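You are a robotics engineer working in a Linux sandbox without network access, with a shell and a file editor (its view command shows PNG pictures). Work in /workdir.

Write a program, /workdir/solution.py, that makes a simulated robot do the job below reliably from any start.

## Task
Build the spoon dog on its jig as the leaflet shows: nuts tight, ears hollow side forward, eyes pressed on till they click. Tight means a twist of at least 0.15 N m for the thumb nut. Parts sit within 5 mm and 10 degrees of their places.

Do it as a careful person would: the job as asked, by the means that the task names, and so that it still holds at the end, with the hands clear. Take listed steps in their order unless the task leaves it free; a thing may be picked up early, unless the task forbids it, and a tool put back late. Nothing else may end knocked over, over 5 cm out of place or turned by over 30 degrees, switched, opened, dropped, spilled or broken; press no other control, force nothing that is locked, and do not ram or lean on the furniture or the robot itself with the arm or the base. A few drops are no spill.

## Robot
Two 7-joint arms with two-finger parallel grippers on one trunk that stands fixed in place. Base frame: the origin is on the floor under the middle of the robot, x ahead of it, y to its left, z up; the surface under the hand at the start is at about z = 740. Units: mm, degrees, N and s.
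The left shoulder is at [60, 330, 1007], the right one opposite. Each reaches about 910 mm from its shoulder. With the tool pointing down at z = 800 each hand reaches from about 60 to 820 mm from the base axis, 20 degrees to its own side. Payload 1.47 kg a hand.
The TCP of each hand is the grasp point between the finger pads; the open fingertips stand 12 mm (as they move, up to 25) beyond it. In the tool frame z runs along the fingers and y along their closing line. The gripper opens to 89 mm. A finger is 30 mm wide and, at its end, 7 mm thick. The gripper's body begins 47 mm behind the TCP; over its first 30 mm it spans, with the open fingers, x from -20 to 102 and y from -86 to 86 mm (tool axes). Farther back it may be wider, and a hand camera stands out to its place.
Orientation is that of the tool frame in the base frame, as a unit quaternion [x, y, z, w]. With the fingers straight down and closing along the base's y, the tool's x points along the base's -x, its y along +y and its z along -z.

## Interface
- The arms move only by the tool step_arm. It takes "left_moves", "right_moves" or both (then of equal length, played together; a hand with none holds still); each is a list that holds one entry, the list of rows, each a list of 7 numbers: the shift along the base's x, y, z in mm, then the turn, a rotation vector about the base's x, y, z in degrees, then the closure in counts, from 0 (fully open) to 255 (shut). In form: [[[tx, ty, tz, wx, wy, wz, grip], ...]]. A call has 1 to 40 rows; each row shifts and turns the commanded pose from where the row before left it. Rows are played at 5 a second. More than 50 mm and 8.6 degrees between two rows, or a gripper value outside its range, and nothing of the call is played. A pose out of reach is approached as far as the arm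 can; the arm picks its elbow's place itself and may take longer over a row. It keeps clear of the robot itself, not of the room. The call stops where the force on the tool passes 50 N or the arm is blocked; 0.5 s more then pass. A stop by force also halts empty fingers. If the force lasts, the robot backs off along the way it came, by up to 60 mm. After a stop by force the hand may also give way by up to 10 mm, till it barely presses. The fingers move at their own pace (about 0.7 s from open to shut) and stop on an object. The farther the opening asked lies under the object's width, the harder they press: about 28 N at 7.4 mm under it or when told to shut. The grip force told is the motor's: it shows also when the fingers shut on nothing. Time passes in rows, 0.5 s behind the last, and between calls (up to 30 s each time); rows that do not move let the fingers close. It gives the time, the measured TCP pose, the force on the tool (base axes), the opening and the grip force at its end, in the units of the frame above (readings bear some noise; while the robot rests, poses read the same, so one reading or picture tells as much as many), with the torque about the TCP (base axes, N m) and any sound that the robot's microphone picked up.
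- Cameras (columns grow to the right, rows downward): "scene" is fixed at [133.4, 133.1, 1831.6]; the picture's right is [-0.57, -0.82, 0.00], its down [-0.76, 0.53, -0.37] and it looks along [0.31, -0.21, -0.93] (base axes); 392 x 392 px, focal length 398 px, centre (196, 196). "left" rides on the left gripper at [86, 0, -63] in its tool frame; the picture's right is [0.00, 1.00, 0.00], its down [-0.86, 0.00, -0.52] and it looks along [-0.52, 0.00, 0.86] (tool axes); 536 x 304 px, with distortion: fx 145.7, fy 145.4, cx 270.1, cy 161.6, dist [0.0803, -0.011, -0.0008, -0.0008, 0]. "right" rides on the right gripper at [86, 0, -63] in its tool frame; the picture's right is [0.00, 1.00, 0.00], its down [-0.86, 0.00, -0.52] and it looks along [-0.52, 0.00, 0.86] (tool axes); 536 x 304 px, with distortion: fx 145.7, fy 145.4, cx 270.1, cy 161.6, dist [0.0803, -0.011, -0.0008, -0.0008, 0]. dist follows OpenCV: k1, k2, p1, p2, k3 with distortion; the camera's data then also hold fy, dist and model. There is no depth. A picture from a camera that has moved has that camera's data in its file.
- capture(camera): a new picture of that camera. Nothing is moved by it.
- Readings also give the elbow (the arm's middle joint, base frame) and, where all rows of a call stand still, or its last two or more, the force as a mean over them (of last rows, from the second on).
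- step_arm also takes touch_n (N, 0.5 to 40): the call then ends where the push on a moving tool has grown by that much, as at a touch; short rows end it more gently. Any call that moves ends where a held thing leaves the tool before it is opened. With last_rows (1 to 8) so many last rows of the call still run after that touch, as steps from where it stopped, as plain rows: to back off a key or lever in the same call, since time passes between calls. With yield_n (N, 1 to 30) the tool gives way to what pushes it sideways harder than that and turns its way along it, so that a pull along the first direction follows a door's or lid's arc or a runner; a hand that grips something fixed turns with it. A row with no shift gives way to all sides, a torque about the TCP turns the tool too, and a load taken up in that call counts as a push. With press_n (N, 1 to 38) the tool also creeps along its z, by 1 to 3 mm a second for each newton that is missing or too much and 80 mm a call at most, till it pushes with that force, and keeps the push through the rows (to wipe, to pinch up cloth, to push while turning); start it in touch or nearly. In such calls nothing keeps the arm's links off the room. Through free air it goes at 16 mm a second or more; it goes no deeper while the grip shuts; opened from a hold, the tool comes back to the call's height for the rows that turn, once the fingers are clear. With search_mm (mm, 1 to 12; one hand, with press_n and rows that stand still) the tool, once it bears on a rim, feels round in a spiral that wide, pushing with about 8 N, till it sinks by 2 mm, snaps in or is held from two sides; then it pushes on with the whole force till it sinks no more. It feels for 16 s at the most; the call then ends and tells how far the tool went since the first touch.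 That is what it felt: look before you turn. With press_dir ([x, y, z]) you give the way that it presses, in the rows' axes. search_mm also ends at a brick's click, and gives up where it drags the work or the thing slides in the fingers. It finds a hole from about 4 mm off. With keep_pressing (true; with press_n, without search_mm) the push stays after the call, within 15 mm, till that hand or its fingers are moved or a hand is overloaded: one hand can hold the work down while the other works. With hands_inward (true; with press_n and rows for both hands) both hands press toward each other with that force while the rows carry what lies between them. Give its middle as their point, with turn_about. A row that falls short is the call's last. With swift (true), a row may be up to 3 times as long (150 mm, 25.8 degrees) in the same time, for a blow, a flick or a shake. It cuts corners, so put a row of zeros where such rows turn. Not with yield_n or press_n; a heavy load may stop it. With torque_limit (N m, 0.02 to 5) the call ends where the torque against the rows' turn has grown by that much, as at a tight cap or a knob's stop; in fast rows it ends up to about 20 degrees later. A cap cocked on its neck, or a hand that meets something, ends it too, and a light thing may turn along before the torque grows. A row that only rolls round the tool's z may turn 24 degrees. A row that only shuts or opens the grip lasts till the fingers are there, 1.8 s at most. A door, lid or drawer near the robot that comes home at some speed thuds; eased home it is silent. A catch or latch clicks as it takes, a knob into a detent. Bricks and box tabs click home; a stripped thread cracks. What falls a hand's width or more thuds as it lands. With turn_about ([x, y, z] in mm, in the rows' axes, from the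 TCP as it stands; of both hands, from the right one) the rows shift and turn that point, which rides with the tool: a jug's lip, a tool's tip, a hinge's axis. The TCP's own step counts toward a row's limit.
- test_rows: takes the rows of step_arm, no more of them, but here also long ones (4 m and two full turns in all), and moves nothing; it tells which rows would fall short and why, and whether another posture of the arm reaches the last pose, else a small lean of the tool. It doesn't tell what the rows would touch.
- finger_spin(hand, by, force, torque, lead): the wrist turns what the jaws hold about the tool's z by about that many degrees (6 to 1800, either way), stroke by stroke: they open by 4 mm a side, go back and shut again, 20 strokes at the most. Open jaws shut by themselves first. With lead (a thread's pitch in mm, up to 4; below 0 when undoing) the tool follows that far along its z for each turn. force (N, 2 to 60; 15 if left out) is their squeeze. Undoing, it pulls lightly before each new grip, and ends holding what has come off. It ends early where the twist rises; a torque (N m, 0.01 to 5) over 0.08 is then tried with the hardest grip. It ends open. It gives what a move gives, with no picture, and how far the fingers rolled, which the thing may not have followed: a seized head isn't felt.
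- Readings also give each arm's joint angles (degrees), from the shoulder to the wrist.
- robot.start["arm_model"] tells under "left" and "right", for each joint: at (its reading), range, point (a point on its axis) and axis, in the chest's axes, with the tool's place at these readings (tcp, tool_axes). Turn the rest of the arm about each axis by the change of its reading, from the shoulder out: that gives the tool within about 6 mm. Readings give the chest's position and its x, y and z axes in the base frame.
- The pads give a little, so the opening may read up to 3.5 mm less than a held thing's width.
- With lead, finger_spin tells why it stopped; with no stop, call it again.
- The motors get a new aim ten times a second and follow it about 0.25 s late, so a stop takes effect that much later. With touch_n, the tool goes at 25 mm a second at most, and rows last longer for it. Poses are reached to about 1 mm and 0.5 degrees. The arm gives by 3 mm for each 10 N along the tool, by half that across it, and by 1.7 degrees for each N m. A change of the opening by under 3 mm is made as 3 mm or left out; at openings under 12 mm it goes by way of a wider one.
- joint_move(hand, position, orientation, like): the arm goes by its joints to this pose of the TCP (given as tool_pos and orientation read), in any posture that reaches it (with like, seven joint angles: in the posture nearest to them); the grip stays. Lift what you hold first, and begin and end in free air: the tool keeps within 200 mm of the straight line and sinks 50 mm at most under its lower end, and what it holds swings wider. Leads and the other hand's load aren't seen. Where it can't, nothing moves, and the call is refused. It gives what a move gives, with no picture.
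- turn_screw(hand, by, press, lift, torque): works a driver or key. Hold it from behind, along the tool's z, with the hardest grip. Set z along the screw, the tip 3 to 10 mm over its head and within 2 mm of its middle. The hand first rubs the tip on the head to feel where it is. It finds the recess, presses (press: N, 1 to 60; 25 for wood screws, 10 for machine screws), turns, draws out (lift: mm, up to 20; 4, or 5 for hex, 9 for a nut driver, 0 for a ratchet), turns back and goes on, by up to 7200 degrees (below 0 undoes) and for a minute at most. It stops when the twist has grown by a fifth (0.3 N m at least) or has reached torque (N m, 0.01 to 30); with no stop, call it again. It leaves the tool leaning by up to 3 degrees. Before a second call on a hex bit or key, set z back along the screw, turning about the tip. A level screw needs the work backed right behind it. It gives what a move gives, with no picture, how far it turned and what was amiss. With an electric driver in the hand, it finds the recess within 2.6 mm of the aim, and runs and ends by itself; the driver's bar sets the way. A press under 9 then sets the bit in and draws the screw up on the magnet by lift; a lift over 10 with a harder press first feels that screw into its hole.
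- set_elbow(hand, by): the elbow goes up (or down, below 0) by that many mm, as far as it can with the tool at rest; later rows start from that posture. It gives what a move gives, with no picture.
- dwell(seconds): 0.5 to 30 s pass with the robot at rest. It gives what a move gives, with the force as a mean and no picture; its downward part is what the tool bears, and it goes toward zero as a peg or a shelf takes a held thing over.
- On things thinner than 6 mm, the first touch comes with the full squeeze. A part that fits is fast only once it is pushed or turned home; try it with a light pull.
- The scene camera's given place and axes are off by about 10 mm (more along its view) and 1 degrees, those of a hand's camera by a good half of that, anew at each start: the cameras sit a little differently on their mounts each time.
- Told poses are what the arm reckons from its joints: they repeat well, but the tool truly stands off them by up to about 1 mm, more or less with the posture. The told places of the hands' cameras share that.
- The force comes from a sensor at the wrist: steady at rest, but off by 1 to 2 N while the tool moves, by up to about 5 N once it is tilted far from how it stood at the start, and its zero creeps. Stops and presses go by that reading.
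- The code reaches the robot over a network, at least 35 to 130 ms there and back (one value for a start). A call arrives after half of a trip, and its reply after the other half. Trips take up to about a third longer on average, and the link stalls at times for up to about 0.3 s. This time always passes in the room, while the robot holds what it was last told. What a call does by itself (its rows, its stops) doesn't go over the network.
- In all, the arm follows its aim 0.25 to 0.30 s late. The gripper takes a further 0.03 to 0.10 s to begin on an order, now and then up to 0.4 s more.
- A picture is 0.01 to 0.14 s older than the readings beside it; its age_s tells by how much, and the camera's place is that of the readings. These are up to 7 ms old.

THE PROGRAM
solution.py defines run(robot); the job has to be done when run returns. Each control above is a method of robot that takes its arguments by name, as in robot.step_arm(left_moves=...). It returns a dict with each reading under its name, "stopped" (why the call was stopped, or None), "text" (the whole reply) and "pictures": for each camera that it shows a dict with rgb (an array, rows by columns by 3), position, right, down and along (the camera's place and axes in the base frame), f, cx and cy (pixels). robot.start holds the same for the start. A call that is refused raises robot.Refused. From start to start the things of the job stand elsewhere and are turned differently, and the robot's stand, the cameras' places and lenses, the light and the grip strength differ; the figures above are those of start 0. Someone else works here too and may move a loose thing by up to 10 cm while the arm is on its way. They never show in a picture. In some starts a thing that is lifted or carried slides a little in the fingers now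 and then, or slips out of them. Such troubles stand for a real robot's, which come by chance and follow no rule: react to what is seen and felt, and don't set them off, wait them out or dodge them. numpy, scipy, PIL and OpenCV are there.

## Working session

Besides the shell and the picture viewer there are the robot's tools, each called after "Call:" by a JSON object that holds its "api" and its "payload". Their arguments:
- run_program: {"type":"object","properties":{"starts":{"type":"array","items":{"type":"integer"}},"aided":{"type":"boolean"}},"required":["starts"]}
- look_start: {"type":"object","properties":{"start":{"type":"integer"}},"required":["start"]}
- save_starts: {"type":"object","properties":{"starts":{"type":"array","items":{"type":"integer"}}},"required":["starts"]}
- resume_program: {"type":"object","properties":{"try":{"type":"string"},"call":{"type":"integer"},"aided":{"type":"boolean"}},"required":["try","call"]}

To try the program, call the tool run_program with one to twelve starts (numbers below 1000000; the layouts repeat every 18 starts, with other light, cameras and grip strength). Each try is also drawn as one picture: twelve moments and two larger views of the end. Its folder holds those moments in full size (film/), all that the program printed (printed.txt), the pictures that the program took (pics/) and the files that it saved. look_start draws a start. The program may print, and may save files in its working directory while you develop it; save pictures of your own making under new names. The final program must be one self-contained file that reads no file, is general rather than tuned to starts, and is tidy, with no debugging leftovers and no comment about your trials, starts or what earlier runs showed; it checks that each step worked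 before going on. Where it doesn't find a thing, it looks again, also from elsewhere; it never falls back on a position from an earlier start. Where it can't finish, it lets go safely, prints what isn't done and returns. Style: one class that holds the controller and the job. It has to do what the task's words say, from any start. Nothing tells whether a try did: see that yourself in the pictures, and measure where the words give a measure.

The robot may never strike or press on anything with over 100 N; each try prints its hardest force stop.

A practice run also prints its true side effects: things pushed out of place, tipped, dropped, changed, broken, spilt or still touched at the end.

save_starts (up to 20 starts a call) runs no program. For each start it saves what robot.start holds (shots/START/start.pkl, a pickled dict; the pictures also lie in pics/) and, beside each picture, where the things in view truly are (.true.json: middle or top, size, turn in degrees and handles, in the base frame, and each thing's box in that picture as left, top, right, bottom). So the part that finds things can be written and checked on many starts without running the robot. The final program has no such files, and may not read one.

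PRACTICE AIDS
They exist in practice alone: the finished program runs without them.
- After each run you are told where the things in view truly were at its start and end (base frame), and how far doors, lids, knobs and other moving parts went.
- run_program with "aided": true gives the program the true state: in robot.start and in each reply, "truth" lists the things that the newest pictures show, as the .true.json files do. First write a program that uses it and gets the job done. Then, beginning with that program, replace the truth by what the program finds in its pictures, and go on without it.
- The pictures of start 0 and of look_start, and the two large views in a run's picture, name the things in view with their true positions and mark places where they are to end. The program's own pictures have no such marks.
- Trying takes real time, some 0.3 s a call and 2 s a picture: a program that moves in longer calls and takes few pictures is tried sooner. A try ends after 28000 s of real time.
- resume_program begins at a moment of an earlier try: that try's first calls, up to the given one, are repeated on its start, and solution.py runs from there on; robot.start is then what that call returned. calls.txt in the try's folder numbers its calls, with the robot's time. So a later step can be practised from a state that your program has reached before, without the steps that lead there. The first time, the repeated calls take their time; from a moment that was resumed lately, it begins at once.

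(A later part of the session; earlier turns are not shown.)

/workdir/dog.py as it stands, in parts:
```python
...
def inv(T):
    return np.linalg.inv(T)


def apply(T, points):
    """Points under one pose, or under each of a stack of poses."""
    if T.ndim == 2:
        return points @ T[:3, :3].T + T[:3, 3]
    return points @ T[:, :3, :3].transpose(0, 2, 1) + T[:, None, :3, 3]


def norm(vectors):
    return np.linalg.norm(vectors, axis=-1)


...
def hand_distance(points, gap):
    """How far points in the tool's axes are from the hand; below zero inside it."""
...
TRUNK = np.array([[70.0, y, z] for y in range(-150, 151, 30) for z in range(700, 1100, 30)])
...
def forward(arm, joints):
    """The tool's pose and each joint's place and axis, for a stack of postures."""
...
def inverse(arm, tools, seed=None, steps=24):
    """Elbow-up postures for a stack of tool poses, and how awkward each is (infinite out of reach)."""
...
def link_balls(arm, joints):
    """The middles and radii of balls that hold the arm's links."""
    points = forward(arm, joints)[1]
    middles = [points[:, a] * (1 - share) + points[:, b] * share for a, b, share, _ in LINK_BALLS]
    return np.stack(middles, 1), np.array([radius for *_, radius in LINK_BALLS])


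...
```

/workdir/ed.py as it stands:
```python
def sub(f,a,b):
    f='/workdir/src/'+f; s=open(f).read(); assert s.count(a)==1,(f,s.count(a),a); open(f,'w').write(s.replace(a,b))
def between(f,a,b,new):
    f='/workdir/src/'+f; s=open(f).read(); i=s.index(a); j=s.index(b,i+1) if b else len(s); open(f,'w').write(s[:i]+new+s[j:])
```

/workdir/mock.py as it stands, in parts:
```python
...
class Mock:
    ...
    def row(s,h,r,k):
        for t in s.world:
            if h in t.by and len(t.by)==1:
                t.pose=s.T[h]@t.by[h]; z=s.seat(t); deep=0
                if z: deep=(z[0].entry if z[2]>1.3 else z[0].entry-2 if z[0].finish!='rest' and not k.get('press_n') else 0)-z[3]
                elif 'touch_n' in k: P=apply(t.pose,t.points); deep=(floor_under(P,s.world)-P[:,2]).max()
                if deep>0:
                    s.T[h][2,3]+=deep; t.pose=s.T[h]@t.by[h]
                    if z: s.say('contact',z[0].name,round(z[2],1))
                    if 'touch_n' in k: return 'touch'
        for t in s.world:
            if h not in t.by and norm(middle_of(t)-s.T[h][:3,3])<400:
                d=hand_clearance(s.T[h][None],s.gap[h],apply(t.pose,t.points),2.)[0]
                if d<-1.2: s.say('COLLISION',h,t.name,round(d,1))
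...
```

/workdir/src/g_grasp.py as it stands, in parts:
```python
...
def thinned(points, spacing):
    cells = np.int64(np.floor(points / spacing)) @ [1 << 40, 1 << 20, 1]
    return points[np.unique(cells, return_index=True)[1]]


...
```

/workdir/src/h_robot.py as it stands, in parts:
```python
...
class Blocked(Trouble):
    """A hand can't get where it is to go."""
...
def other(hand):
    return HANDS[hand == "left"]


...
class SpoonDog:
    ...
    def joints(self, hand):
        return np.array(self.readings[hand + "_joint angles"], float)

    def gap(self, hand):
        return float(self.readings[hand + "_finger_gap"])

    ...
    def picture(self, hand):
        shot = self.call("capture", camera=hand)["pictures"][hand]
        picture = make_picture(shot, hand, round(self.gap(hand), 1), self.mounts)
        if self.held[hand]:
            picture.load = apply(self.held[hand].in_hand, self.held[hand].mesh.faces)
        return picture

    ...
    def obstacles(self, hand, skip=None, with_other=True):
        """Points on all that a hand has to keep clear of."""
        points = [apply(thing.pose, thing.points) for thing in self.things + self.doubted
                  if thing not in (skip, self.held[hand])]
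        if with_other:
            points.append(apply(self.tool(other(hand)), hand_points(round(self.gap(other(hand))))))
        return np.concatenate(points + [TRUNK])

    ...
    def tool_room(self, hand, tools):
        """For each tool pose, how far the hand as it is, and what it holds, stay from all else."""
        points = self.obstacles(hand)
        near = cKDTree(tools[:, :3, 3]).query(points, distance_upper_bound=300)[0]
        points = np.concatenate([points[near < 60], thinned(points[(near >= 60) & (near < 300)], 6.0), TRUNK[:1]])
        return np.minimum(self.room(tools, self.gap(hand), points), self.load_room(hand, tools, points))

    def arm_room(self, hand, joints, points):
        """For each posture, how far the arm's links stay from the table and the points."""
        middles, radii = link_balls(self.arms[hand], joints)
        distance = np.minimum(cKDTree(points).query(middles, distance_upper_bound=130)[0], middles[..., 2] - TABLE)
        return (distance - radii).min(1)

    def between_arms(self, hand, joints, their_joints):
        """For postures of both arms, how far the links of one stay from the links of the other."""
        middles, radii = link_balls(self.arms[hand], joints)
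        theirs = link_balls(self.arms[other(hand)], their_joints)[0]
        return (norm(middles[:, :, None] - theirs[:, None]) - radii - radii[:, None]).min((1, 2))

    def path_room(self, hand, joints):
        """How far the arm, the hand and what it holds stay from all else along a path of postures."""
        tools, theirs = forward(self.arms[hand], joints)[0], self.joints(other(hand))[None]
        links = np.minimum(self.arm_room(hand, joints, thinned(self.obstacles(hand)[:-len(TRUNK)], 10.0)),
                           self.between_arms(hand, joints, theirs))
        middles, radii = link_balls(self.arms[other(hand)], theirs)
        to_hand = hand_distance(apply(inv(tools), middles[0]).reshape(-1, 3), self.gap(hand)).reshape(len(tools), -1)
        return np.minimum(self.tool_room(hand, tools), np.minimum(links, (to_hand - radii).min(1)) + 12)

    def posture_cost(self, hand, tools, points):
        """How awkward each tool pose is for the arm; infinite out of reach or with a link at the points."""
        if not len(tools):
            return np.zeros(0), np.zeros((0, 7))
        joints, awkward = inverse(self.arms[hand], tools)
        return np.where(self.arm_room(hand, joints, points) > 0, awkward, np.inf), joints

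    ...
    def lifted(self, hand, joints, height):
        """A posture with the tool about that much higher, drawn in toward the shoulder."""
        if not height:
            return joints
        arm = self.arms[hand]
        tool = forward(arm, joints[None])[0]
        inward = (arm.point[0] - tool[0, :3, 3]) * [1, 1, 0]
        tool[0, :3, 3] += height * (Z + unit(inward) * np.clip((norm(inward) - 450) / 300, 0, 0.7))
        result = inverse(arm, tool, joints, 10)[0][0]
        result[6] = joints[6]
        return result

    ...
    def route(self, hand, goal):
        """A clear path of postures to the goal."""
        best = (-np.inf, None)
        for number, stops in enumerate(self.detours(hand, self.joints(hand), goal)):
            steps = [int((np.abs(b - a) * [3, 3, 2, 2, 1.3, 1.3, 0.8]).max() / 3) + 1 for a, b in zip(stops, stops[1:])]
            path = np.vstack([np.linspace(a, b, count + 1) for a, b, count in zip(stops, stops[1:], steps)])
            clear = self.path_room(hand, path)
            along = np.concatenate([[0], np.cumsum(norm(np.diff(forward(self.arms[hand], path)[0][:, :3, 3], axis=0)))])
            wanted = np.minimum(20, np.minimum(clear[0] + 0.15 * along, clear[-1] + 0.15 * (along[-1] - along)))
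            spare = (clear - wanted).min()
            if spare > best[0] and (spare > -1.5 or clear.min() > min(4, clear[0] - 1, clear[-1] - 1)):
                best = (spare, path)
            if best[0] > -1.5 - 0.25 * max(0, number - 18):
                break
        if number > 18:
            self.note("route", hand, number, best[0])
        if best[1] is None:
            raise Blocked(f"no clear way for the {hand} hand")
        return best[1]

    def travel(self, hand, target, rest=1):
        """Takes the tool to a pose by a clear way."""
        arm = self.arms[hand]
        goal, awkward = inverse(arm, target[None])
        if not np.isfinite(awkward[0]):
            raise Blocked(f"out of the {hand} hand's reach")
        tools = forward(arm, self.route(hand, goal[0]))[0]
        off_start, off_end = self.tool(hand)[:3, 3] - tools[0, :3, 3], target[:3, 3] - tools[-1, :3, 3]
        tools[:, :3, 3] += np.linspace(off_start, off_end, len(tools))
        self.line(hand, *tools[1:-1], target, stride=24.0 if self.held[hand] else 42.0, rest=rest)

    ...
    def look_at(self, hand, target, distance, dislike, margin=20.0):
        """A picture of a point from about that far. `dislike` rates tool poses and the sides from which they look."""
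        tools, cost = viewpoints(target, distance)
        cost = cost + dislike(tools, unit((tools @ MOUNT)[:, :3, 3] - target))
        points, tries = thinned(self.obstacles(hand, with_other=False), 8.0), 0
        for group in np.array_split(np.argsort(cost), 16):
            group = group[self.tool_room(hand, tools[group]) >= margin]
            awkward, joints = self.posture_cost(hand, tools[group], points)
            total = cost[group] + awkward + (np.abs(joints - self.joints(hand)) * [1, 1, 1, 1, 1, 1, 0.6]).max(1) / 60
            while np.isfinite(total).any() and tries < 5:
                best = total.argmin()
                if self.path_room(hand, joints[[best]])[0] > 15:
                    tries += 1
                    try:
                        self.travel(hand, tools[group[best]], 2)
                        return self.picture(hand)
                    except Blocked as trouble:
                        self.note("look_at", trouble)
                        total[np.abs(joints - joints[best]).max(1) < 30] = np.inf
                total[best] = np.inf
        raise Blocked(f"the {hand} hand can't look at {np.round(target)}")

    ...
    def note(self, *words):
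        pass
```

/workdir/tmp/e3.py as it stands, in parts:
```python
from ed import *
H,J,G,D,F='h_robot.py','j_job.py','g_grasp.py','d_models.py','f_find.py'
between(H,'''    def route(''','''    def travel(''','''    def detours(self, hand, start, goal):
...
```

```bash
cd /workdir && cat > tmp/e4.py <<'EOF'
from ed import *
H,J,G,D,F='h_robot.py','j_job.py','g_grasp.py','d_models.py','f_find.py'
between(H,'''    def path_room(''','''    def posture_cost(''','''    def link_room(self, hand, joints):
        """For each posture, how far the arm's links stay from all else, and its hand from the other arm's links."""
        tools, theirs = forward(self.arms[hand], joints)[0], self.joints(other(hand))[None]
        middles, radii = link_balls(self.arms[other(hand)], theirs)
        to_hand = hand_distance(apply(inv(tools), middles[0]).reshape(-1, 3), self.gap(hand)).reshape(len(tools), -1)
        return np.min([self.arm_room(hand, joints, thinned(self.obstacles(hand)[:-len(TRUNK)], 10.0)),
                       self.between_arms(hand, joints, theirs), (to_hand - radii).min(1)], 0)

''')
sub(H,'''            clear = self.path_room(hand, path)
            along = np.concatenate([[0], np.cumsum(norm(np.diff(forward(self.arms[hand], path)[0][:, :3, 3], axis=0)))])
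''','''            tools = forward(self.arms[hand], path)[0]
            clear = np.minimum(self.tool_room(hand, tools), self.link_room(hand, path) + 12)
            along = np.concatenate([[0], np.cumsum(norm(np.diff(tools[:, :3, 3], axis=0)))])
''')
sub(H,'''                best = (spare, path)''','''                best = (spare, tools)''')
sub(H,'''"""A clear path of postures to the goal."""''','''"""The tool's poses along a clear path to a posture."""''')
sub(H,'''        arm = self.arms[hand]
        goal, awkward = inverse(arm, target[None])''','''        goal, awkward = inverse(self.arms[hand], target[None])''')
sub(H,'''tools = forward(arm, self.route(hand, goal[0]))[0]''','''tools = self.route(hand, goal[0])''')
between(H,'''        points, tries = thinned(self.obstacles(hand, with_other=False), 8.0), 0''','''        raise Blocked(f"the {hand} hand can't look''','''        points, joints, tries = thinned(self.obstacles(hand, with_other=False), 8.0), np.zeros((len(tools), 7)), 0
        total = np.full(len(tools), np.inf)
        groups = np.array_split(np.argsort(cost), 24)
        for group, later in zip(groups, [cost[group[0]] for group in groups[1:]] + [np.inf]):
            group = group[self.tool_room(hand, tools[group]) >= margin]
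            if len(group):
                awkward, joints[group] = self.posture_cost(hand, tools[group], points)
                way = (np.abs(joints[group] - self.joints(hand)) * [1, 1, 1, 1, 1, 1, 0.6]).max(1)
                tight = np.maximum(0, 45 - self.link_room(hand, joints[group]))
                total[group] = np.where(tight < 42, cost[group] + awkward + way / 60 + (tight / 20) ** 2, np.inf)
            while total.min() < later + 2 and tries < 4:
                best, tries = total.argmin(), tries + 1
                try:
                    self.travel(hand, tools[best], 2)
                    return self.picture(hand)
                except Blocked as trouble:
                    self.note("look_at", trouble)
                    total[np.abs(joints - joints[best]).max(1) < 30] = np.inf
''')
EOF
./py tmp/e4.py && sed -i "s/z\[0\].entry-2 if/z[0].entry-3 if/" mock.py && ./rs && export OPENBLAS_NUM_THREADS=1 OMP_NUM_THREADS=1 && (timeout 550 python3 mock.py 0 > tmp/mock0.out 2>&1 &  timeout 550 python3 mock.py 4 > tmp/mock4.out 2>&1; wait); grep -hv "placed\|contact" tmp/mock0.out tmp/mock4.out | tail -20; grep -h "route\|TROUBLE\|look_at\|END" tmp/mock/[04]/log.txt | cut -c1-140 | head -50
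```

```text
MOCK t922 released nut 0.0
The spoon dog is built.
MOCK: unreachable left [ 624.3 -187.1  914.4]
MOCK t1156 released nut 0.0
The spoon dog is built.
[118 t202 c35 p43] route left 19 3.00
[120 t210 c36 p44] route left 23 -2.66
[141 t252 c42 p49] route right 35 -5.70
[149 t268 c44 p53] route left 21 5.00
[180 t329 c52 p63] route left 31 0.69
[210 t397 c58 p72] route left 20 5.00
[242 t461 c76 p82] route left 20 4.89
[246 t469 c77 p84] route left 22 3.52
[305 t587 c93 p102] route left 46 -8.49
[307 t594 c96 p103] route left 70 -inf
[307 t594 c96 p103] look_at no clear way for the left hand
[307 t594 c97 p103] route left 55 5.00
[339 t652 c103 p112] route left 53 -10.18
[344 t664 c104 p114] route left 21 -2.12
[374 t716 c109 p122] route left 26 -1.92
[408 t786 c116 p132] route right 34 -5.43
[412 t794 c119 p134] route right 48 4.17
[439 t844 c125 p142] route right 39 -5.66
[443 t853 c127 p144] route right 47 5.00
[497 t959 c144 p158] route right 21 -1.06
[501 t968 c146 p160] route right 28 5.00
[606 t1179 c164 p188] route right 21 0.23
[610 t1188 c165 p190] route right 22 1.88
[667 t1308 c174 p208] END
[260 t478 c104 p98] route left 27 -3.63
[331 t619 c120 p121] route left 21 5.00
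[333 t625 c122 p122] route left 32 5.00
[399 t761 c148 p141] route left 34 0.11
[403 t769 c149 p143] route left 21 0.11
[732 t1409 c210 p237] route left 26 -1.97
[797 t1540 c221 p260] END
```

Call:
{"api": "run_program", "payload": {"starts": [1,4,5,9,10,12], "aided": true}}

```text
start 1: the program ran to its end; ended at 812 s after 425 calls; force stops 0; side effects: none; picture: runs/022_start1/film.png
truly, at the start (base frame, mm): spoon spine middle [460.0, 311.0, 767.0], turned -89.0 degrees; spoon tongue middle [401.0, 420.0, 768.0], turned -84.0 degrees; spoon skull middle [308.0, 398.0, 779.0], turned -84.0 degrees; right hind leg middle [688.0, -225.0, 791.0], turned 83.0 degrees; left hind leg middle [446.0, -84.0, 795.0], turned 4.0 degrees; right front leg middle [549.0, -133.0, 791.0], turned 93.0 degrees; left front leg middle [473.0, -247.0, 795.0], turned -16.0 degrees; spoon ear middle [350.0, -75.0, 780.0], turned -90.0 degrees; spoon ear middle [350.0, -125.0, 780.0], turned -90.0 degrees; spoon tail middle [350.0, -186.0, 793.0], turned -90.0 degrees; spacer ring middle [350.0, -230.0, 759.0], turned -90.0 degrees; spacer ring middle [350.0, -275.0, 759.0], turned -90.0 degrees; thumb nut middle [262.0, 10.0, 749.0], turned -158.0 degrees; thumb nut middle [426.0, -172.0, 749.0], turned -20.0 degrees; thumb nut middle [558.0, -45.0, 749.0], turned 111.0 degrees; bead eye middle [316.0, -65.0, 756.0], turned 41.0 degrees
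truly, at the end (base frame, mm): spoon spine middle [470.0, 154.0, 869.0], turned -90.0 degrees; spoon tongue middle [401.0, 420.0, 768.0], turned -84.0 degrees; spoon skull middle [308.0, 398.0, 779.0], turned -84.0 degrees; right hind leg middle [797.0, -224.0, 699.0], turned 20.0 degrees; left hind leg middle [446.0, -84.0, 795.0], turned 4.0 degrees; right front leg middle [492.0, 184.0, 803.0], turned -91.0 degrees; left front leg middle [473.0, -247.0, 795.0], turned -16.0 degrees; spoon ear middle [350.0, -75.0, 780.0], turned -90.0 degrees; spoon ear middle [350.0, -125.0, 780.0], turned -90.0 degrees; spoon tail middle [350.0, -186.0, 793.0], turned -90.0 degrees; spacer ring middle [350.0, -230.0, 759.0], turned -90.0 degrees; spacer ring middle [350.0, -275.0, 759.0], turned -90.0 degrees; thumb nut middle [262.0, 10.0, 749.0], turned -158.0 degrees; thumb nut middle [426.0, -172.0, 749.0], turned -20.0 degrees; thumb nut middle [558.0, -45.0, 749.0], turned 111.0 degrees; bead eye middle [235.0, -298.0, 746.0], turned 66.0 degrees
Stopped: the right hind leg can't be mounted: no right hind leg is to be seen.
Not done: right hind leg, left front leg, left hind leg, shoulder spacer, hip spacer, shoulder nut, hip nut, tail, tongue, skull, neck nut, left eye, right eye, left ear, right ear.

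start 4: the program ran to its end; ended at 2433 s after 988 calls; force stops 0; side effects: none; picture: runs/022_start4/film.png
truly, at the start (base frame, mm): spoon spine middle [756.0, 534.0, 761.0], turned -161.0 degrees; spoon tongue middle [560.0, 476.0, 768.0], turned -87.0 degrees; spoon skull middle [466.0, 459.0, 779.0], turned -87.0 degrees; right hind leg middle [594.0, -98.0, 791.0], turned -91.0 degrees; left hind leg middle [704.0, -94.0, 795.0], turned 7.0 degrees; right front leg middle [877.0, -126.0, 791.0], turned 154.0 degrees; left front leg middle [653.0, -219.0, 795.0], turned 92.0 degrees; spoon ear middle [505.0, -4.0, 780.0], turned -90.0 degrees; spoon ear middle [504.0, -54.0, 780.0], turned -90.0 degrees; spoon tail middle [504.0, -115.0, 793.0], turned -90.0 degrees; spacer ring middle [503.0, -159.0, 759.0], turned -90.0 degrees; spacer ring middle [503.0, -204.0, 759.0], turned -90.0 degrees; thumb nut middle [457.0, 259.0, 749.0], turned 26.0 degrees; thumb nut middle [692.0, 34.0, 752.0], turned -166.0 degrees; thumb nut middle [436.0, 131.0, 749.0], turned -151.0 degrees; bead eye middle [496.0, 76.0, 746.0], turned -174.0 degrees
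truly, at the end (base frame, mm): spoon spine middle [620.0, 204.0, 869.0], turned -90.0 degrees; spoon tongue middle [620.0, 312.0, 884.0], turned -91.0 degrees; spoon skull middle [619.0, 295.0, 895.0], turned -90.0 degrees; right hind leg middle [641.0, 122.0, 803.0], turned -87.0 degrees; left hind leg middle [597.0, 120.0, 807.0], turned -86.0 degrees; right front leg middle [640.0, 235.0, 803.0], turned -88.0 degrees; left front leg middle [597.0, 234.0, 807.0], turned -89.0 degrees; spoon ear middle [604.0, 280.0, 922.0], turned -90.0 degrees; spoon ear middle [528.0, -78.0, 781.0], turned -96.0 degrees; spoon tail middle [620.0, 67.0, 886.0], turned -90.0 degrees; spacer ring middle [620.0, 103.0, 865.0], turned 164.0 degrees; thumb nut middle [620.0, 103.0, 877.0], turned 79.0 degrees; thumb nut middle [620.0, 203.0, 877.0], turned -33.0 degrees; spoon board middle [560.0, 493.0, 768.0], turned -87.0 degrees
Stopped: the right ear can't be mounted: no way to bring the right ear to its place.
Not done: right ear.

start 5: the program ran to its end; ended at 298 s after 141 calls; force stops 0; side effects: sd back is still touched; picture: runs/022_start5/film.png
truly, at the start (base frame, mm): spoon spine middle [548.0, 147.0, 791.0], turned 137.0 degrees; spoon tongue middle [514.0, 333.0, 768.0], turned -91.0 degrees; spoon skull middle [419.0, 322.0, 779.0], turned -91.0 degrees; right hind leg middle [546.0, -189.0, 791.0], turned -3.0 degrees; left hind leg middle [563.0, -347.0, 795.0], turned 95.0 degrees; right front leg middle [765.0, -368.0, 791.0], turned -125.0 degrees; left front leg middle [732.0, -249.0, 795.0], turned -30.0 degrees; spoon ear middle [450.0, -175.0, 780.0], turned -90.0 degrees; spoon ear middle [450.0, -225.0, 780.0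], turned -90.0 degrees; spoon tail middle [450.0, -286.0, 793.0], turned -90.0 degrees; spacer ring middle [450.0, -330.0, 759.0], turned -90.0 degrees; spacer ring middle [450.0, -375.0, 759.0], turned -90.0 degrees; thumb nut middle [585.0, 10.0, 761.0], turned 54.0 degrees; thumb nut middle [626.0, -87.0, 761.0], turned 87.0 degrees; thumb nut middle [537.0, -125.0, 749.0], turned 127.0 degrees; bead eye middle [407.0, -57.0, 746.0], turned 130.0 degrees
truly, at the end (base frame, mm): spoon spine middle [568.0, 57.0, 885.0], turned -90.0 degrees; spoon tongue middle [514.0, 333.0, 768.0], turned -91.0 degrees; spoon skull middle [419.0, 322.0, 779.0], turned -91.0 degrees; right hind leg middle [546.0, -189.0, 791.0], turned -3.0 degrees; left hind leg middle [563.0, -347.0, 795.0], turned 95.0 degrees; right front leg middle [765.0, -368.0, 791.0], turned -125.0 degrees; left front leg middle [732.0, -249.0, 795.0], turned -30.0 degrees; spoon ear middle [450.0, -175.0, 780.0], turned -90.0 degrees; spoon ear middle [450.0, -225.0, 780.0], turned -90.0 degrees; spoon tail middle [450.0, -286.0, 793.0], turned -90.0 degrees; spacer ring middle [450.0, -330.0, 759.0], turned -90.0 degrees; spacer ring middle [450.0, -375.0, 759.0], turned -90.0 degrees; thumb nut middle [414.0, 65.0, 749.0], turned -58.0 degrees; thumb nut middle [370.0, 4.0, 749.0], turned -64.0 degrees; thumb nut middle [537.0, -125.0, 749.0], turned 127.0 degrees; bead eye middle [407.0, -57.0, 746.0], turned 130.0 degrees
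Stopped: the spine can't be mounted: no room to put the spine down.
The left hand stays where it is: no room to put the spine down.
Not done: spine, right front leg, right hind leg, left front leg, left hind leg, shoulder spacer, hip spacer, shoulder nut, hip nut, tail, tongue, skull, neck nut, left eye, right eye, left ear, right ear.

start 9: the program ran to its end; ended at 2068 s after 744 calls; force stops 0; side effects: none; picture: runs/022_start9/film.png
truly, at the start (base frame, mm): spoon spine middle [434.0, 6.0, 766.0], turned -146.0 degrees; spoon tongue middle [455.0, 273.0, 768.0], turned -82.0 degrees; spoon skull middle [363.0, 249.0, 779.0], turned -82.0 degrees; right hind leg middle [350.0, -110.0, 791.0], turned 27.0 degrees; left hind leg middle [741.0, -324.0, 795.0], turned -141.0 degrees; right front leg middle [519.0, -223.0, 791.0], turned 60.0 degrees; left front leg middle [563.0, -395.0, 795.0], turned -171.0 degrees; spoon ear middle [394.0, -215.0, 780.0], turned -87.0 degrees; spoon ear middle [397.0, -265.0, 780.0], turned -87.0 degrees; spoon tail middle [400.0, -326.0, 793.0], turned -87.0 degrees; spacer ring middle [402.0, -370.0, 759.0], turned -87.0 degrees; spacer ring middle [404.0, -415.0, 759.0], turned -87.0 degrees; thumb nut middle [521.0, -137.0, 761.0], turned -52.0 degrees; thumb nut middle [355.0, -374.0, 759.0], turned -177.0 degrees; thumb nut middle [355.0, -311.0, 759.0], turned 40.0 degrees; bead eye middle [275.0, -265.0, 746.0], turned -103.0 degrees
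truly, at the end (base frame, mm): spoon spine middle [520.0, 4.0, 869.0], turned -89.0 degrees; spoon tongue middle [517.0, 111.0, 884.0], turned -87.0 degrees; spoon skull middle [519.0, 95.0, 895.0], turned -89.0 degrees; right hind leg middle [541.0, -78.0, 803.0], turned -86.0 degrees; left hind leg middle [499.0, -79.0, 807.0], turned -90.0 degrees; right front leg middle [540.0, 35.0, 803.0], turned -88.0 degrees; left front leg middle [497.0, 34.0, 807.0], turned -89.0 degrees; spoon ear middle [398.0, -232.0, 780.0], turned -89.0 degrees; spoon ear middle [399.0, -282.0, 780.0], turned -89.0 degrees; spoon tail middle [518.0, -134.0, 886.0], turned -89.0 degrees; spacer ring middle [520.0, -97.0, 865.0], turned 27.0 degrees; spacer ring middle [520.0, 3.0, 865.0], turned -88.0 degrees; thumb nut middle [519.0, 57.0, 907.0], turned -159.0 degrees; thumb nut middle [520.0, -97.0, 877.0], turned -147.0 degrees; thumb nut middle [520.0, 3.0, 877.0], turned -21.0 degrees; bead eye middle [527.0, 105.0, 905.0], turned 179.0 degrees
Stopped: the right eye can't be mounted: the right eye isn't fast.
Not done: right eye, left ear, right ear.

start 10: the program ran to its end; ended at 277 s after 132 calls; force stops 0; side effects: none; picture: runs/022_start10/film.png
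truly, at the start (base frame, mm): spoon spine middle [566.0, 208.0, 760.0], turned 20.0 degrees; spoon tongue middle [617.0, 530.0, 768.0], turned -95.0 degrees; spoon skull middle [521.0, 525.0, 779.0], turned -95.0 degrees; right hind leg middle [647.0, 37.0, 791.0], turned -2.0 degrees; left hind leg middle [895.0, -106.0, 795.0], turned 147.0 degrees; right front leg middle [767.0, -29.0, 791.0], turned -94.0 degrees; left front leg middle [722.0, -154.0, 795.0], turned -153.0 degrees; spoon ear middle [550.0, 25.0, 780.0], turned -90.0 degrees; spoon ear middle [550.0, -25.0, 780.0], turned -90.0 degrees; spoon tail middle [550.0, -86.0, 793.0], turned -90.0 degrees; spacer ring middle [550.0, -130.0, 759.0], turned -90.0 degrees; spacer ring middle [550.0, -175.0, 759.0], turned -90.0 degrees; thumb nut middle [447.0, -131.0, 749.0], turned 95.0 degrees; thumb nut middle [512.0, 21.0, 759.0], turned 5.0 degrees; thumb nut middle [449.0, 104.0, 749.0], turned 46.0 degrees; bead eye middle [426.0, -204.0, 746.0], turned -139.0 degrees
truly, at the end (base frame, mm): spoon spine middle [736.0, 254.0, 763.0], turned -80.0 degrees; spoon tongue middle [617.0, 530.0, 768.0], turned -95.0 degrees; spoon skull middle [521.0, 525.0, 779.0], turned -95.0 degrees; right hind leg middle [647.0, 37.0, 791.0], turned -2.0 degrees; left hind leg middle [895.0, -106.0, 795.0], turned 147.0 degrees; right front leg middle [767.0, -29.0, 791.0], turned -94.0 degrees; left front leg middle [794.0, -112.0, 795.0], turned -134.0 degrees; spoon ear middle [550.0, 25.0, 780.0], turned -90.0 degrees; spoon ear middle [550.0, -25.0, 780.0], turned -90.0 degrees; spoon tail middle [550.0, -86.0, 793.0], turned -90.0 degrees; spacer ring middle [550.0, -130.0, 759.0], turned -90.0 degrees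; thumb nut middle [512.0, 21.0, 759.0], turned 5.0 degrees; thumb nut middle [449.0, 104.0, 749.0], turned 46.0 degrees; bead eye middle [627.0, -33.0, 746.0], turned -74.0 degrees; spoon board middle [618.0, 547.0, 768.0], turned -95.0 degrees
Stopped: the spine can't be mounted: no way to bring the spine to its place.
Not done: spine, right front leg, right hind leg, left front leg, left hind leg, shoulder spacer, hip spacer, shoulder nut, hip nut, tail, tongue, skull, neck nut, left eye, right eye, left ear, right ear.

start 12: the program ran to its end; ended at 2250 s after 863 calls; force stops 0; side effects: none; picture: runs/022_start12/film.png
truly, at the start (base frame, mm): spoon spine middle [575.0, 285.0, 756.0], turned 87.0 degrees; spoon tongue middle [391.0, 385.0, 768.0], turned -87.0 degrees; spoon skull middle [297.0, 367.0, 779.0], turned -87.0 degrees; right hind leg middle [437.0, -202.0, 791.0], turned -95.0 degrees; left hind leg middle [715.0, -278.0, 795.0], turned -6.0 degrees; right front leg middle [535.0, -128.0, 791.0], turned -126.0 degrees; left front leg middle [476.0, -322.0, 795.0], turned -128.0 degrees; spoon ear middle [353.0, -140.0, 780.0], turned -89.0 degrees; spoon ear middle [354.0, -190.0, 780.0], turned -89.0 degrees; spoon tail middle [355.0, -251.0, 793.0], turned -89.0 degrees; spacer ring middle [356.0, -295.0, 759.0], turned -89.0 degrees; spacer ring middle [357.0, -340.0, 759.0], turned -89.0 degrees; thumb nut middle [380.0, 30.0, 749.0], turned -49.0 degrees; thumb nut middle [390.0, -34.0, 749.0], turned -129.0 degrees; thumb nut middle [245.0, -171.0, 749.0], turned -116.0 degrees; bead eye middle [439.0, -133.0, 746.0], turned 132.0 degrees
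truly, at the end (base frame, mm): spoon spine middle [470.0, 104.0, 869.0], turned -90.0 degrees; spoon tongue middle [470.0, 211.0, 884.0], turned -90.0 degrees; spoon skull middle [470.0, 195.0, 895.0], turned -90.0 degrees; right hind leg middle [491.0, 22.0, 803.0], turned -87.0 degrees; left hind leg middle [449.0, 21.0, 807.0], turned -91.0 degrees; right front leg middle [491.0, 135.0, 803.0], turned -89.0 degrees; left front leg middle [447.0, 134.0, 807.0], turned -89.0 degrees; spoon ear middle [454.0, 180.0, 922.0], turned -93.0 degrees; spoon ear middle [485.0, 180.0, 922.0], turned -89.0 degrees; spoon tail middle [470.0, -33.0, 886.0], turned -90.0 degrees; spacer ring middle [470.0, 103.0, 865.0], turned -173.0 degrees; spacer ring middle [470.0, 3.0, 865.0], turned 43.0 degrees; thumb nut middle [470.0, 3.0, 877.0], turned -39.0 degrees; thumb nut middle [470.0, 157.0, 907.0], turned -102.0 degrees; thumb nut middle [470.0, 103.0, 877.0], turned 75.0 degrees; bead eye middle [478.0, 205.0, 904.0], turned -176.0 degrees
The spoon dog is built.
```

```bash
cd /workdir; W=175 X="agree\|route\|watch\|lift\|=====\|--- m" ./lg 022_start5 95 40
```

```text
[96 p35] way nut left set down 1.16 width 23.00 tip [0.0 7.8 11.2] z [0.0 0.3 -1.0] leans (15 15)
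[102 p38] locate nut 0.75 was 0.69 [-0.1 -1.1 -1.1 -0.1 -0.1 -0.4]
[104 p38] at grasp nut [-0.1 -0.1 0.1] False
[105 p38] closed 23.50 for 23.00 (-0.80 0.20 0.00)
[106 p38] way nut left set down 0.16 width 23.00 tip [-0.0 7.8 11.1] z [-0.0 0.3 -1.0] leans (15)
[113 p41] in hand nut (0.68 0.68 0.48 0.46 0.25) 159 [1.7 0.1 -1.5] [-0.3 0.3 0.1]
[113 p41]    truth [-0.4 0.3 0.1] tilt 0.34 0
[115 p41] set down nut [-0.4 -0.3 -0.4]
[117 p41] way spine left mount 1.48 width 8.80 tip [48.4 0.0 -4.6] z [-0.3 0.0 -1.0] leans (16 15)
[125 p44] locate spine 0.66 was 0.72 [-0.7 -0.0 0.3 0.1 0.2 -0.1]
[127 p44] at grasp spine [-0.1 0.7 -0.1] False
[128 p44] closed 11.10 for 8.80 (-0.60 0.40 0.00)
[136 p47] align jig 0.72 1344 [-0.8 -0.0 0.3 0.0 0.1 0.0]
[141 p49] in hand spine (0.24 0.28 0.42 0.25 0.24) 2065 [1.0 0.2 2.7] [1.6 9.7 -1.2]
[141 p49]    truth [-0.5 0.8 -0.2] tilt 10.05 10
[141 p49] TROUBLE the spine has moved in the fingers
[141 p49] TROUBLE no way to bring the spine to its place
[141 p49] TROUBLE no room to put the spine down
[141 p49] TROUBLE no room to put the spine down
[141 p49] TROUBLE no room to put the spine down
[141 p49] END
```

```bash
cd /workdir && W=175 X="agree\|route\|=====\|--- m" ./lg 022_start10 60 40
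```

```text
[67 p26] found ((nut 0.73 [512 21.0 759]) (left hind leg 0.72 [895 -107 795]) (nut 0.69 [447 -132 749]) (nut 0.68 [450 104 749]) (right front leg 0.68 [767 -30.0 791]) (right 
[67 p26] found ((eye 0.76 [627 -33.0 747]) (eye 0.68 [426 -204 747]))
[67 p26] way spine right pass 9.22 width 2.80 tip [29.6 -5.8 1.2] z [0.3 -1.0 0.0] leans (17)
[75 p29] locate spine 0.68 was 0.65 [-1.0 -1.4 0.3 -0.1 -0.0 -0.1]
[77 p29] at grasp spine [0.2 0.4 0.7] False
[78 p29] closed 2.90 for 2.80 (1.20 1.50 0.80)
[78 p29] lift 4 0.58 2.66
[79 p29] way spine right pass 6.34 width 2.80 tip [30.6 -5.7 1.2] z [0.3 -1.0 0.0] leans ()
[84 p31] watch [6.4 5.8 5.1] 159.82 own [-6.6 2.2 7.2]
[86 p32] watch [-2.0 9.6 1.8] 160.83 own [-6.6 2.2 7.2]
[87 p32] in hand spine (0.59 0.59 0.59 0.32 0.28) 1166 [1.0 -0.5 0.6] [2.3 -0.1 2.5]
[87 p32]    truth [0.9 0.2 -0.1] tilt 77.98 79
[87 p32] TROUBLE the spine has moved in the fingers
[87 p32] way spine right pass 6.04 width 2.80 tip [29.5 -5.4 1.9] z [0.3 -1.0 0.0] leans ()
[91 p34] watch [-0.0 1.8 9.8] 157.71 own [-10.0 -0.1 -0.5]
[93 p35] watch [2.0 9.2 3.5] 158.66 own [-10.0 -0.1 -0.5]
[94 p35] in hand spine (0.68 0.68 0.68 0.32 0.25) 1123 [-0.0 -0.3 -0.8] [0.1 0.0 0.2]
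[94 p35]    truth [0.2 -0.3 0.0] tilt 18.40 18
[101 p38] locate spine 0.59 was 0.65 [1.0 -0.1 0.3 -1.0 0.2 0.1]
[103 p38] at grasp spine [-0.5 -0.1 0.0] False
[104 p38] closed 12.20 for 10.80 (0.10 0.60 0.20)
[110 p39] heard thud
[110 p39] stopped step_arm stopped in row 4 (left hand): the held thing left the tool; the commanded pose is now the measured one
[111 p39] TROUBLE the spine slipped out of the fingers
[117 p42] fell in place? ((0.17 15.89) (0.16 14.44) (0.16 21.60))
[125 p46] board spoon board 0.59 0.54 0.57
[125 p46] found ((spine 0.64 [736 253 764]))
[131 p49] closely spine 0.64 0.59 [736 253 763] up [-0.2 -0.8 -0.6] moved 0.40
[131 p49]    truth [0.3 -0.5 0.2] tilt 124.11 124
[131 p49] TROUBLE no way to bring the spine to its place
[131 p49] TROUBLE no way to bring the spine to its place
[131 p49] TROUBLE no way to bring the spine to its place
[132 p49] END
```

```bash
cd /workdir && W=165 X="agree\|route\|watch\|=====\|--- m\|board\|lift 0" ./lg 022_start1 130 400 | grep -n "hind leg" | head -1; W=165 X="agree\|route\|watch\|=====\|--- m\|board\|lift 0\|locate\|at grasp" ./lg 022_start1 160 42
```

```text
13:[169 p55] way right hind leg right mount 4.46 width 15.70 tip [-8.1 -8.1 97.0] z [-0.0 -0.0 -1.0] leans (0 0)
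[162 p53]   peck [0.0 0.0] [-0.1 -0.1 22.1]
[162 p53]   in after 1 right front leg [-0.1 -0.1 22.1]
[163 p53]   down [0.1 -0.6 -0.6] True (0.30 -0.40 0.40)
[169 p55] inspect right front leg 0.61 301 [0.7 -1.2 0.1] [0.3 0.1 -1.2]
[169 p55] way right hind leg right mount 4.46 width 15.70 tip [-8.1 -8.1 97.0] z [-0.0 -0.0 -1.0] leans (0 0)
[180 p58] closed 14.80 for 15.70 (0.10 -0.30 -0.20)
[181 p58] stopped step_arm stopped in row 8 (right hand): the held thing left the tool; the commanded pose is now the measured one
[182 p58] TROUBLE the right hind leg slipped out of the fingers
[194 p62] found ()
[219 p74] found ()
[238 p83] found ()
[256 p92] found ()
[265 p96] found ()
[295 p108] found ()
[304 p111] found ()
[331 p120] found ()
[331 p120] TROUBLE no right hind leg is to be seen
[343 p124] absent eye 0.33 0.84
[343 p124] found ()
[343 p124] found ((eye 0.48 [319 -63.0 756]))
[374 p136] found ()
[374 p136] found ()
[374 p136] found ()
[383 p139] closely eye 0.48 0.92 [315 -64.7 756] up [0.0 -0.0 1.0] moved 8.05
[383 p139]    truth [-0.6 0.3 0.4] tilt 0.01 0
[383 p139] TROUBLE no right hind leg is to be seen
[393 p143] found ()
[423 p155] found ()
[423 p155] found ()
[423 p155] found ()
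[423 p155] TROUBLE no right hind leg is to be seen
[425 p155] END
```

```bash
cd /workdir && W=165 X="agree\|route\|watch\|--- m\|board\|lift 0\|locate\|at grasp" ./lg 022_start9 600 70
```

```text
[602 p176] inspect neck nut 0.57 212 [-0.5 -1.4 -3.2] [1.2 2.8 -0.7]
[602 p176] ===== left eye
[602 p176] way eye right mount 3.05 width 11.60 tip [0.0 11.5 2.2] z [0.0 -0.0 -1.0] leans (0 0)
[613 p179] closed 11.90 for 11.60 (-0.70 0.10 0.20)
[620 p182] align skull 0.66 676 [2.3 0.7 -3.3 0.3 -0.6 -0.1]
[623 p183] look_at no clear way for the left hand
[626 p184] in hand eye (0.75 0.77 0.76 0.27 0.32) 59 [0.0 -0.0 0.5] [0.5 0.8 0.1]
[626 p184]    truth [238 371 184] tilt 0.99 0
[629 p184]   peck [0.0 4.0] [0.1 4.3 4.4]
[631 p184]   peck [0.0 0.0] [-0.2 0.4 1.2]
[631 p184]   in after 1 left eye [-0.2 0.4 1.2]
[632 p184] press 12 -0.70 (0.00 2.50 12.30)
[633 p184] press 18 -0.90 (1.30 2.20 17.90)
[634 p184] heard snap
[634 p184] press 23 -1.80 (3.30 4.40 21.70)
[635 p184] eased -1.50 (-1.80 1.10 5.10)
[641 p186] inspect left eye 0.81 42 [-0.8 -0.4 -0.0] [-0.9 -0.4 -0.4]
[641 p186] ===== right eye
[641 p186] way eye left mount 5.17 width 11.60 tip [0.0 11.5 2.2] z [0.0 -0.0 -1.0] leans (0 1)
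[652 p189] closed 11.50 for 11.60 (0.10 0.30 -0.10)
[661 p192] align skull 0.47 684 [-0.1 -0.4 1.7 -1.8 -1.1 0.7]
[667 p194] in hand eye (0.70 0.63 0.45 0.31 0.32) 68 [0.5 -0.2 -1.2] [-1.1 -1.3 0.1]
[667 p194]    truth [-0.4 -0.2 0.5] tilt 2.02 0
[670 p194]   peck [0.0 4.0] [-0.1 4.3 5.2]
[672 p194]   peck [0.0 0.0] [0.0 -0.5 4.1]
[674 p194]   peck [0.0 0.6] [-0.3 0.8 2.1]
[674 p194]   in after 2 right eye [-0.3 0.8 2.1]
[675 p194] press 12 -0.50 (-0.50 0.80 12.20)
[676 p194] press 18 -0.60 (-1.20 1.40 19.10)
[677 p194] press 23 -0.90 (-0.80 1.60 23.90)
[678 p194] press 28 -4.50 (-1.10 1.80 30.10)
[679 p194] eased -4.10 (0.10 0.40 5.50)
[686 p196] inspect right eye 0.62 43 [-0.5 -0.1 0.8] [1.2 -0.3 -0.1]
[691 p196] tips [-0.3 -0.1 0.2]
[692 p196] press 15 -0.50 (1.50 0.80 15.20)
[693 p196] press 24 -1.30 (1.80 0.50 23.60)
[694 p196] press 31 -1.50 (2.80 0.80 31.50)
[695 p196] press 38 -1.80 (4.40 0.80 38.50)
[696 p196] eased 0.00 (-1.00 -0.30 6.00)
[699 p196] TROUBLE the right eye isn't fast
[699 p196] inspect right eye 0.00 0 [0.0 0.0 0.0] [-0.0 -0.0 0.0]
[708 p199] inspect right eye 0.64 71 [-1.9 0.0 1.9] [0.2 0.5 0.0]
[713 p199] tips [0.3 -0.8 0.3]
[714 p199] press 15 -0.70 (0.90 0.90 14.90)
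[715 p199] press 24 -1.30 (1.70 0.70 24.00)
[716 p199] press 31 -1.40 (2.00 0.90 31.90)
[717 p199] press 38 -1.70 (4.00 0.80 38.80)
[718 p199] eased -0.30 (-0.30 0.20 5.30)
[721 p199] TROUBLE the right eye isn't fast
[721 p199] inspect right eye 0.00 0 [0.0 0.0 0.0] [-0.0 -0.0 0.0]
[730 p202] inspect right eye 0.63 71 [-2.6 0.2 2.2] [0.1 1.1 -0.8]
[735 p202] tips [-0.1 -0.3 0.4]
[736 p202] press 15 -0.80 (1.10 2.10 15.30)
[737 p202] press 24 -1.50 (1.10 0.90 24.70)
[738 p202] press 31 -1.60 (3.40 1.80 31.20)
[739 p202] press 38 -1.70 (3.60 2.00 37.60)
[740 p202] eased -0.20 (0.30 1.60 4.50)
[743 p202] TROUBLE the right eye isn't fast
[744 p202] END
```

```bash
cd /workdir && for r in runs/01[6-9]* runs/02*; do [ -f $r/log.txt ] && grep -h "\] press \|heard snap\|heard pop\|\] tips\|in after.*eye" $r/log.txt | sed 's/^\[[^]]*\] //; s/ (.*//' | awk -v r=$r '/in after/{printf "\n%s %s|", r, $0; next} {printf " %s;", $0}' ; done | sed 's/runs\///; s/  in after//; s/press //g' | cut -c1-170; echo; W=165 X="agree\|route\|watch\|--- m\|lift 0\|at grasp" ./lg 022_start4 880 50
```

```text
 14 -1.70; 22 -2.40; heard snap; 30 -8.00; heard pop; 14 -0.80; 22 -0.90; heard snap; 30 -5.20;
019_start3  3 left eye [-0.6 0.4 0.9]| 12 -0.50; 18 -0.80; heard snap; 23 -2.60;
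019_start3  1 right eye [-0.3 0.5 1.3]| 12 -0.50; 18 -0.80; 23 -1.20; heard snap; 28 -5.50;
021_start0  1 left eye [-0.3 -0.3 1.9]| 12 -0.90; heard snap; 18 -2.20;
021_start0  8 right eye [-2.4 -0.3 0.8]| 12 -0.50; heard snap; 18 -1.50;
021_start5  1 left eye [-0.1 -0.1 1.8]| 12 -0.90; heard snap; 18 -6.00;
021_start5  1 right eye [0.1 0.1 1.0]| heard snap; 12 -1.50;
022_start12  4 left eye [-0.2 1.5 1.0]| 12 -0.90; 18 -1.30; 23 -4.40; tips [0.2 0.5 1.4]; 15 -1.30; heard snap; 24 -2.30;
022_start12  3 right eye [-0.9 0.7 1.7]| 12 -0.60; 18 -0.70; 23 -4.30; tips [0.4 -0.7 1.6]; 15 -0.80; heard snap; 24 -2.20;
022_start4  1 left eye [0.5 -0.2 3.0]| 12 -0.90; 18 -1.20; 23 -1.30; 28 -6.70; tips [0.2 0.1 1.5]; 15 -0.70; 24 -1.00; heard snap; 31 -2.10;
022_start4  2 right eye [-0.5 -0.0 0.7]| 12 -0.50; 18 -0.60; heard snap; 23 -2.10;
022_start9  1 left eye [-0.2 0.4 1.2]| 12 -0.70; 18 -0.90; heard snap; 23 -1.80;
022_start9  2 right eye [-0.3 0.8 2.1]| 12 -0.50; 18 -0.60; 23 -0.90; 28 -4.50; tips [-0.3 -0.1 0.2]; 15 -0.50; 24 -1.30; 31 -1.50; 38 -1.80; tips [0.3 -0.8 0.3]; 15 -0.7

[882 p253] align skull 0.70 640 [0.2 -0.8 0.3 0.2 -0.2 0.6]
[887 p255] in hand ear (0.60 0.59 0.59 0.39 0.30) 247 [1.1 -0.0 -1.0] [0.6 -4.5 -0.9]
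[887 p255]    truth [-0.0 0.1 0.2] tilt 4.41 1
[890 p255]   peck [0.0 0.0] [-0.1 -0.1 10.5]
[892 p255]   peck [0.8 0.8] [1.1 0.4 11.9]
[894 p255]   peck [-1.3 -0.6] [-1.4 -0.4 4.0]
[894 p255]   in after 3 left ear [-1.4 -0.4 4.0]
[895 p255]   down [-1.2 -0.4 0.0] True (1.20 -1.10 1.90)
[901 p257] inspect left ear 0.71 145 [0.0 -1.4 -0.4] [0.1 1.0 -0.2]
[901 p257] ===== right ear
[901 p257] way ear left mount 0.48 width 7.00 tip [1.9 7.0 30.0] z [0.0 -0.0 -1.0] leans (6 0)
[907 p260] locate ear 0.04 was 0.57 [1.5 3.7 1.1 2.9 -5.7 -1.5]
[907 p260] TROUBLE the ear isn't where it was
[917 p264] board fittings board 35.08 0.65 0.06
[917 p264] found ()
[944 p276] board spoon board 0.21 0.68 0.77
[944 p276] board fittings board 0.09 0.70 0.73
[944 p276] found ()
[963 p285] board spoon board 0.21 0.68 0.77
[963 p285] board fittings board 0.09 0.70 0.73
[963 p285] found ()
[981 p294] board spoon board 0.21 0.68 0.77
[981 p294] board fittings board 0.09 0.70 0.73
[981 p294] found ((ear 0.38 [777 -34.0 772]))
[987 p297] closely ear 0.38 0.36 [778 -33.9 769] up [0.1 -0.0 1.0] moved 3.45
[987 p297]    truth [250 44.1 -12.3] tilt 6.30 6
[987 p297] TROUBLE no way to bring the right ear to its place
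[987 p297] TROUBLE no way to bring the right ear to its place
[987 p297] TROUBLE no way to bring the right ear to its place
[988 p297] END
```

```bash
cd /workdir && cat dev.py | head -60; ls runs/022_start1/film
```

```text
import sys,pickle,json,time
sys.path.insert(0,'/workdir')
from dog import *
np.set_printoptions(precision=2,suppress=True,linewidth=170)
def B(mesh,T=np.eye(4),name=''):
    v=mesh.faces.reshape(-1,3) if len(mesh.faces) else mesh.edges[:,0]; mid=(v.min(0)+v.max(0))/2
    return Record(mesh=mesh,pose=T.copy(),middle=mid,radius=norm(v-mid).max()*.6,name=name)
def load(run,hand=None,mounts=None):
    mounts=mounts or {h:MOUNT.copy() for h in HANDS}
    out=[]
    for p in pickle.load(open(f'/workdir/runs/{run}/pics.pkl','rb')):
        if p['cam']=='scene' or hand and p['cam']!=hand: continue
        q=make_picture(p,p['cam'],p[p['cam']+'_gap'],mounts); q.tag=p['tag']; q.raw=p; out.append(q)
    return out
def gam(im,g=.65): return np.clip(255*(im/255.)**g,0,255).astype(np.uint8)
def save(name,im): cv2.imwrite(name,np.ascontiguousarray(im[:,:,::-1]))
def grid(ims,n):
    ims=list(ims)
    while len(ims)%n: ims.append(ims[0]*0)
    return np.vstack([np.hstack(ims[i:i+n]) for i in range(0,len(ims),n)])
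def show(pic,bodies,at=None,half=None,px=340,label='',others=(),dots=True,spacing=None):
    "overlay; if at/half given: an undistorted, upright crop round that point"
    C=camera(pic)
    if at is None:
        s=px/536; im=cv2.resize(gam(pic.rgb),None,fx=s,fy=s,interpolation=cv2.INTER_CUBIC); f=lambda P:(pixels(pic,P)+.5)*s-.5
    else:
        c=apply(inv(C),np.asarray(at,float)); d=unit(c); r=-unit(X-d*d[0]); dn=np.cross(d,r); k=norm(c)
        g=(np.mgrid[0:px,0:px]-(px-1)/2)*2*half/px
        uv=pixels(pic,c+g[1][...,None]*r+g[0][...,None]*dn); im=gam(sample(pic.rgb,uv,cv2.INTER_CUBIC)); im[~in_frame(pic,uv)]=0
        f=lambda P:np.stack([P@r,P@dn],1)*k/(P@d)[:,None]*px/2/half+(px-1)/2
    if dots:
      F=screens(pic,[*bodies,*others])
      for b in bodies:
        m=outline(pic,b.mesh,b.pose,spacing or 2.0); m=some(m,~hidden(m.points+.2*m.outward,F))
        for (u,v),rim in zip(f(m.points),m.rim):
            if 0<=u<im.shape[1]-1 and 0<=v<im.shape[0]-1: im[int(round(v)),int(round(u))]=(255,0,0) if rim else (0,255,0)
    im=np.ascontiguousarray(im); cv2.putText(im,str(label),(3,14),0,.45,(255,255,0)); return im
def pfit(pics,make,x,sig,rounds=4,widths=(1.5,1,.8,.6,.6),reach=4,others=lambda p:(),use=None,x0=None,slack=0):
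    """generic: make(x)-> list of bodies (also may set picture fields). x,sig: dicts"""
    keys=[k for k in x if sig.get(k,0)>0]; x=dict(x); x0=dict(x0 or x); doubt=np.array([sig[k] for k in keys])
    for r in range(rounds):
        bodies=make(x); G=[]
        for i,p in enumerate(pics):
            bs=[(j,b) for j,b in enumerate(bodies) if use is None or use(i,j)]
            F=screens(p,[b for _,b in bs]+list(others(p)))
            for j,b in bs:
                m=observe(p,b,F,reach,1.5)
                if m is not None: G.append((p,j,m))
        def spots(bodies):
            out=[]
            for p,j,m in G:
                e=bodies[j].mesh.edges[m.edge]; P=e[:,0]*m.share+e[:,1]*(1-m.share)
                out.append(project(p,apply(bodies[j].pose,P)))
            return np.vstack(out)
        s0=spots(bodies)
        al=unit(np.vstack([pixels(p,m.points+.01*m.along)-pixels(p,m.points) for p,j,m in G])); ac=al[:,::-1]*[1,-1]
        J=[]
        for k in keys:
            h=sig[k]*1e-3; J.append((((spots(make({**x,k:x[k]+h}))-s0)*ac).sum(1)/h))
        J=np.array(J).T; J[np.abs(J*doubt).max(1)>1e3]=0; found=pooled([m for _,_,m in G])
00_0s.png
01_23s.png
02_60s.png
03_90s.png
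04_118s.png
05_197s.png
06_244s.png
07_344s.png
08_427s.png
09_545s.png
10_755s.png
11_812s.png
```

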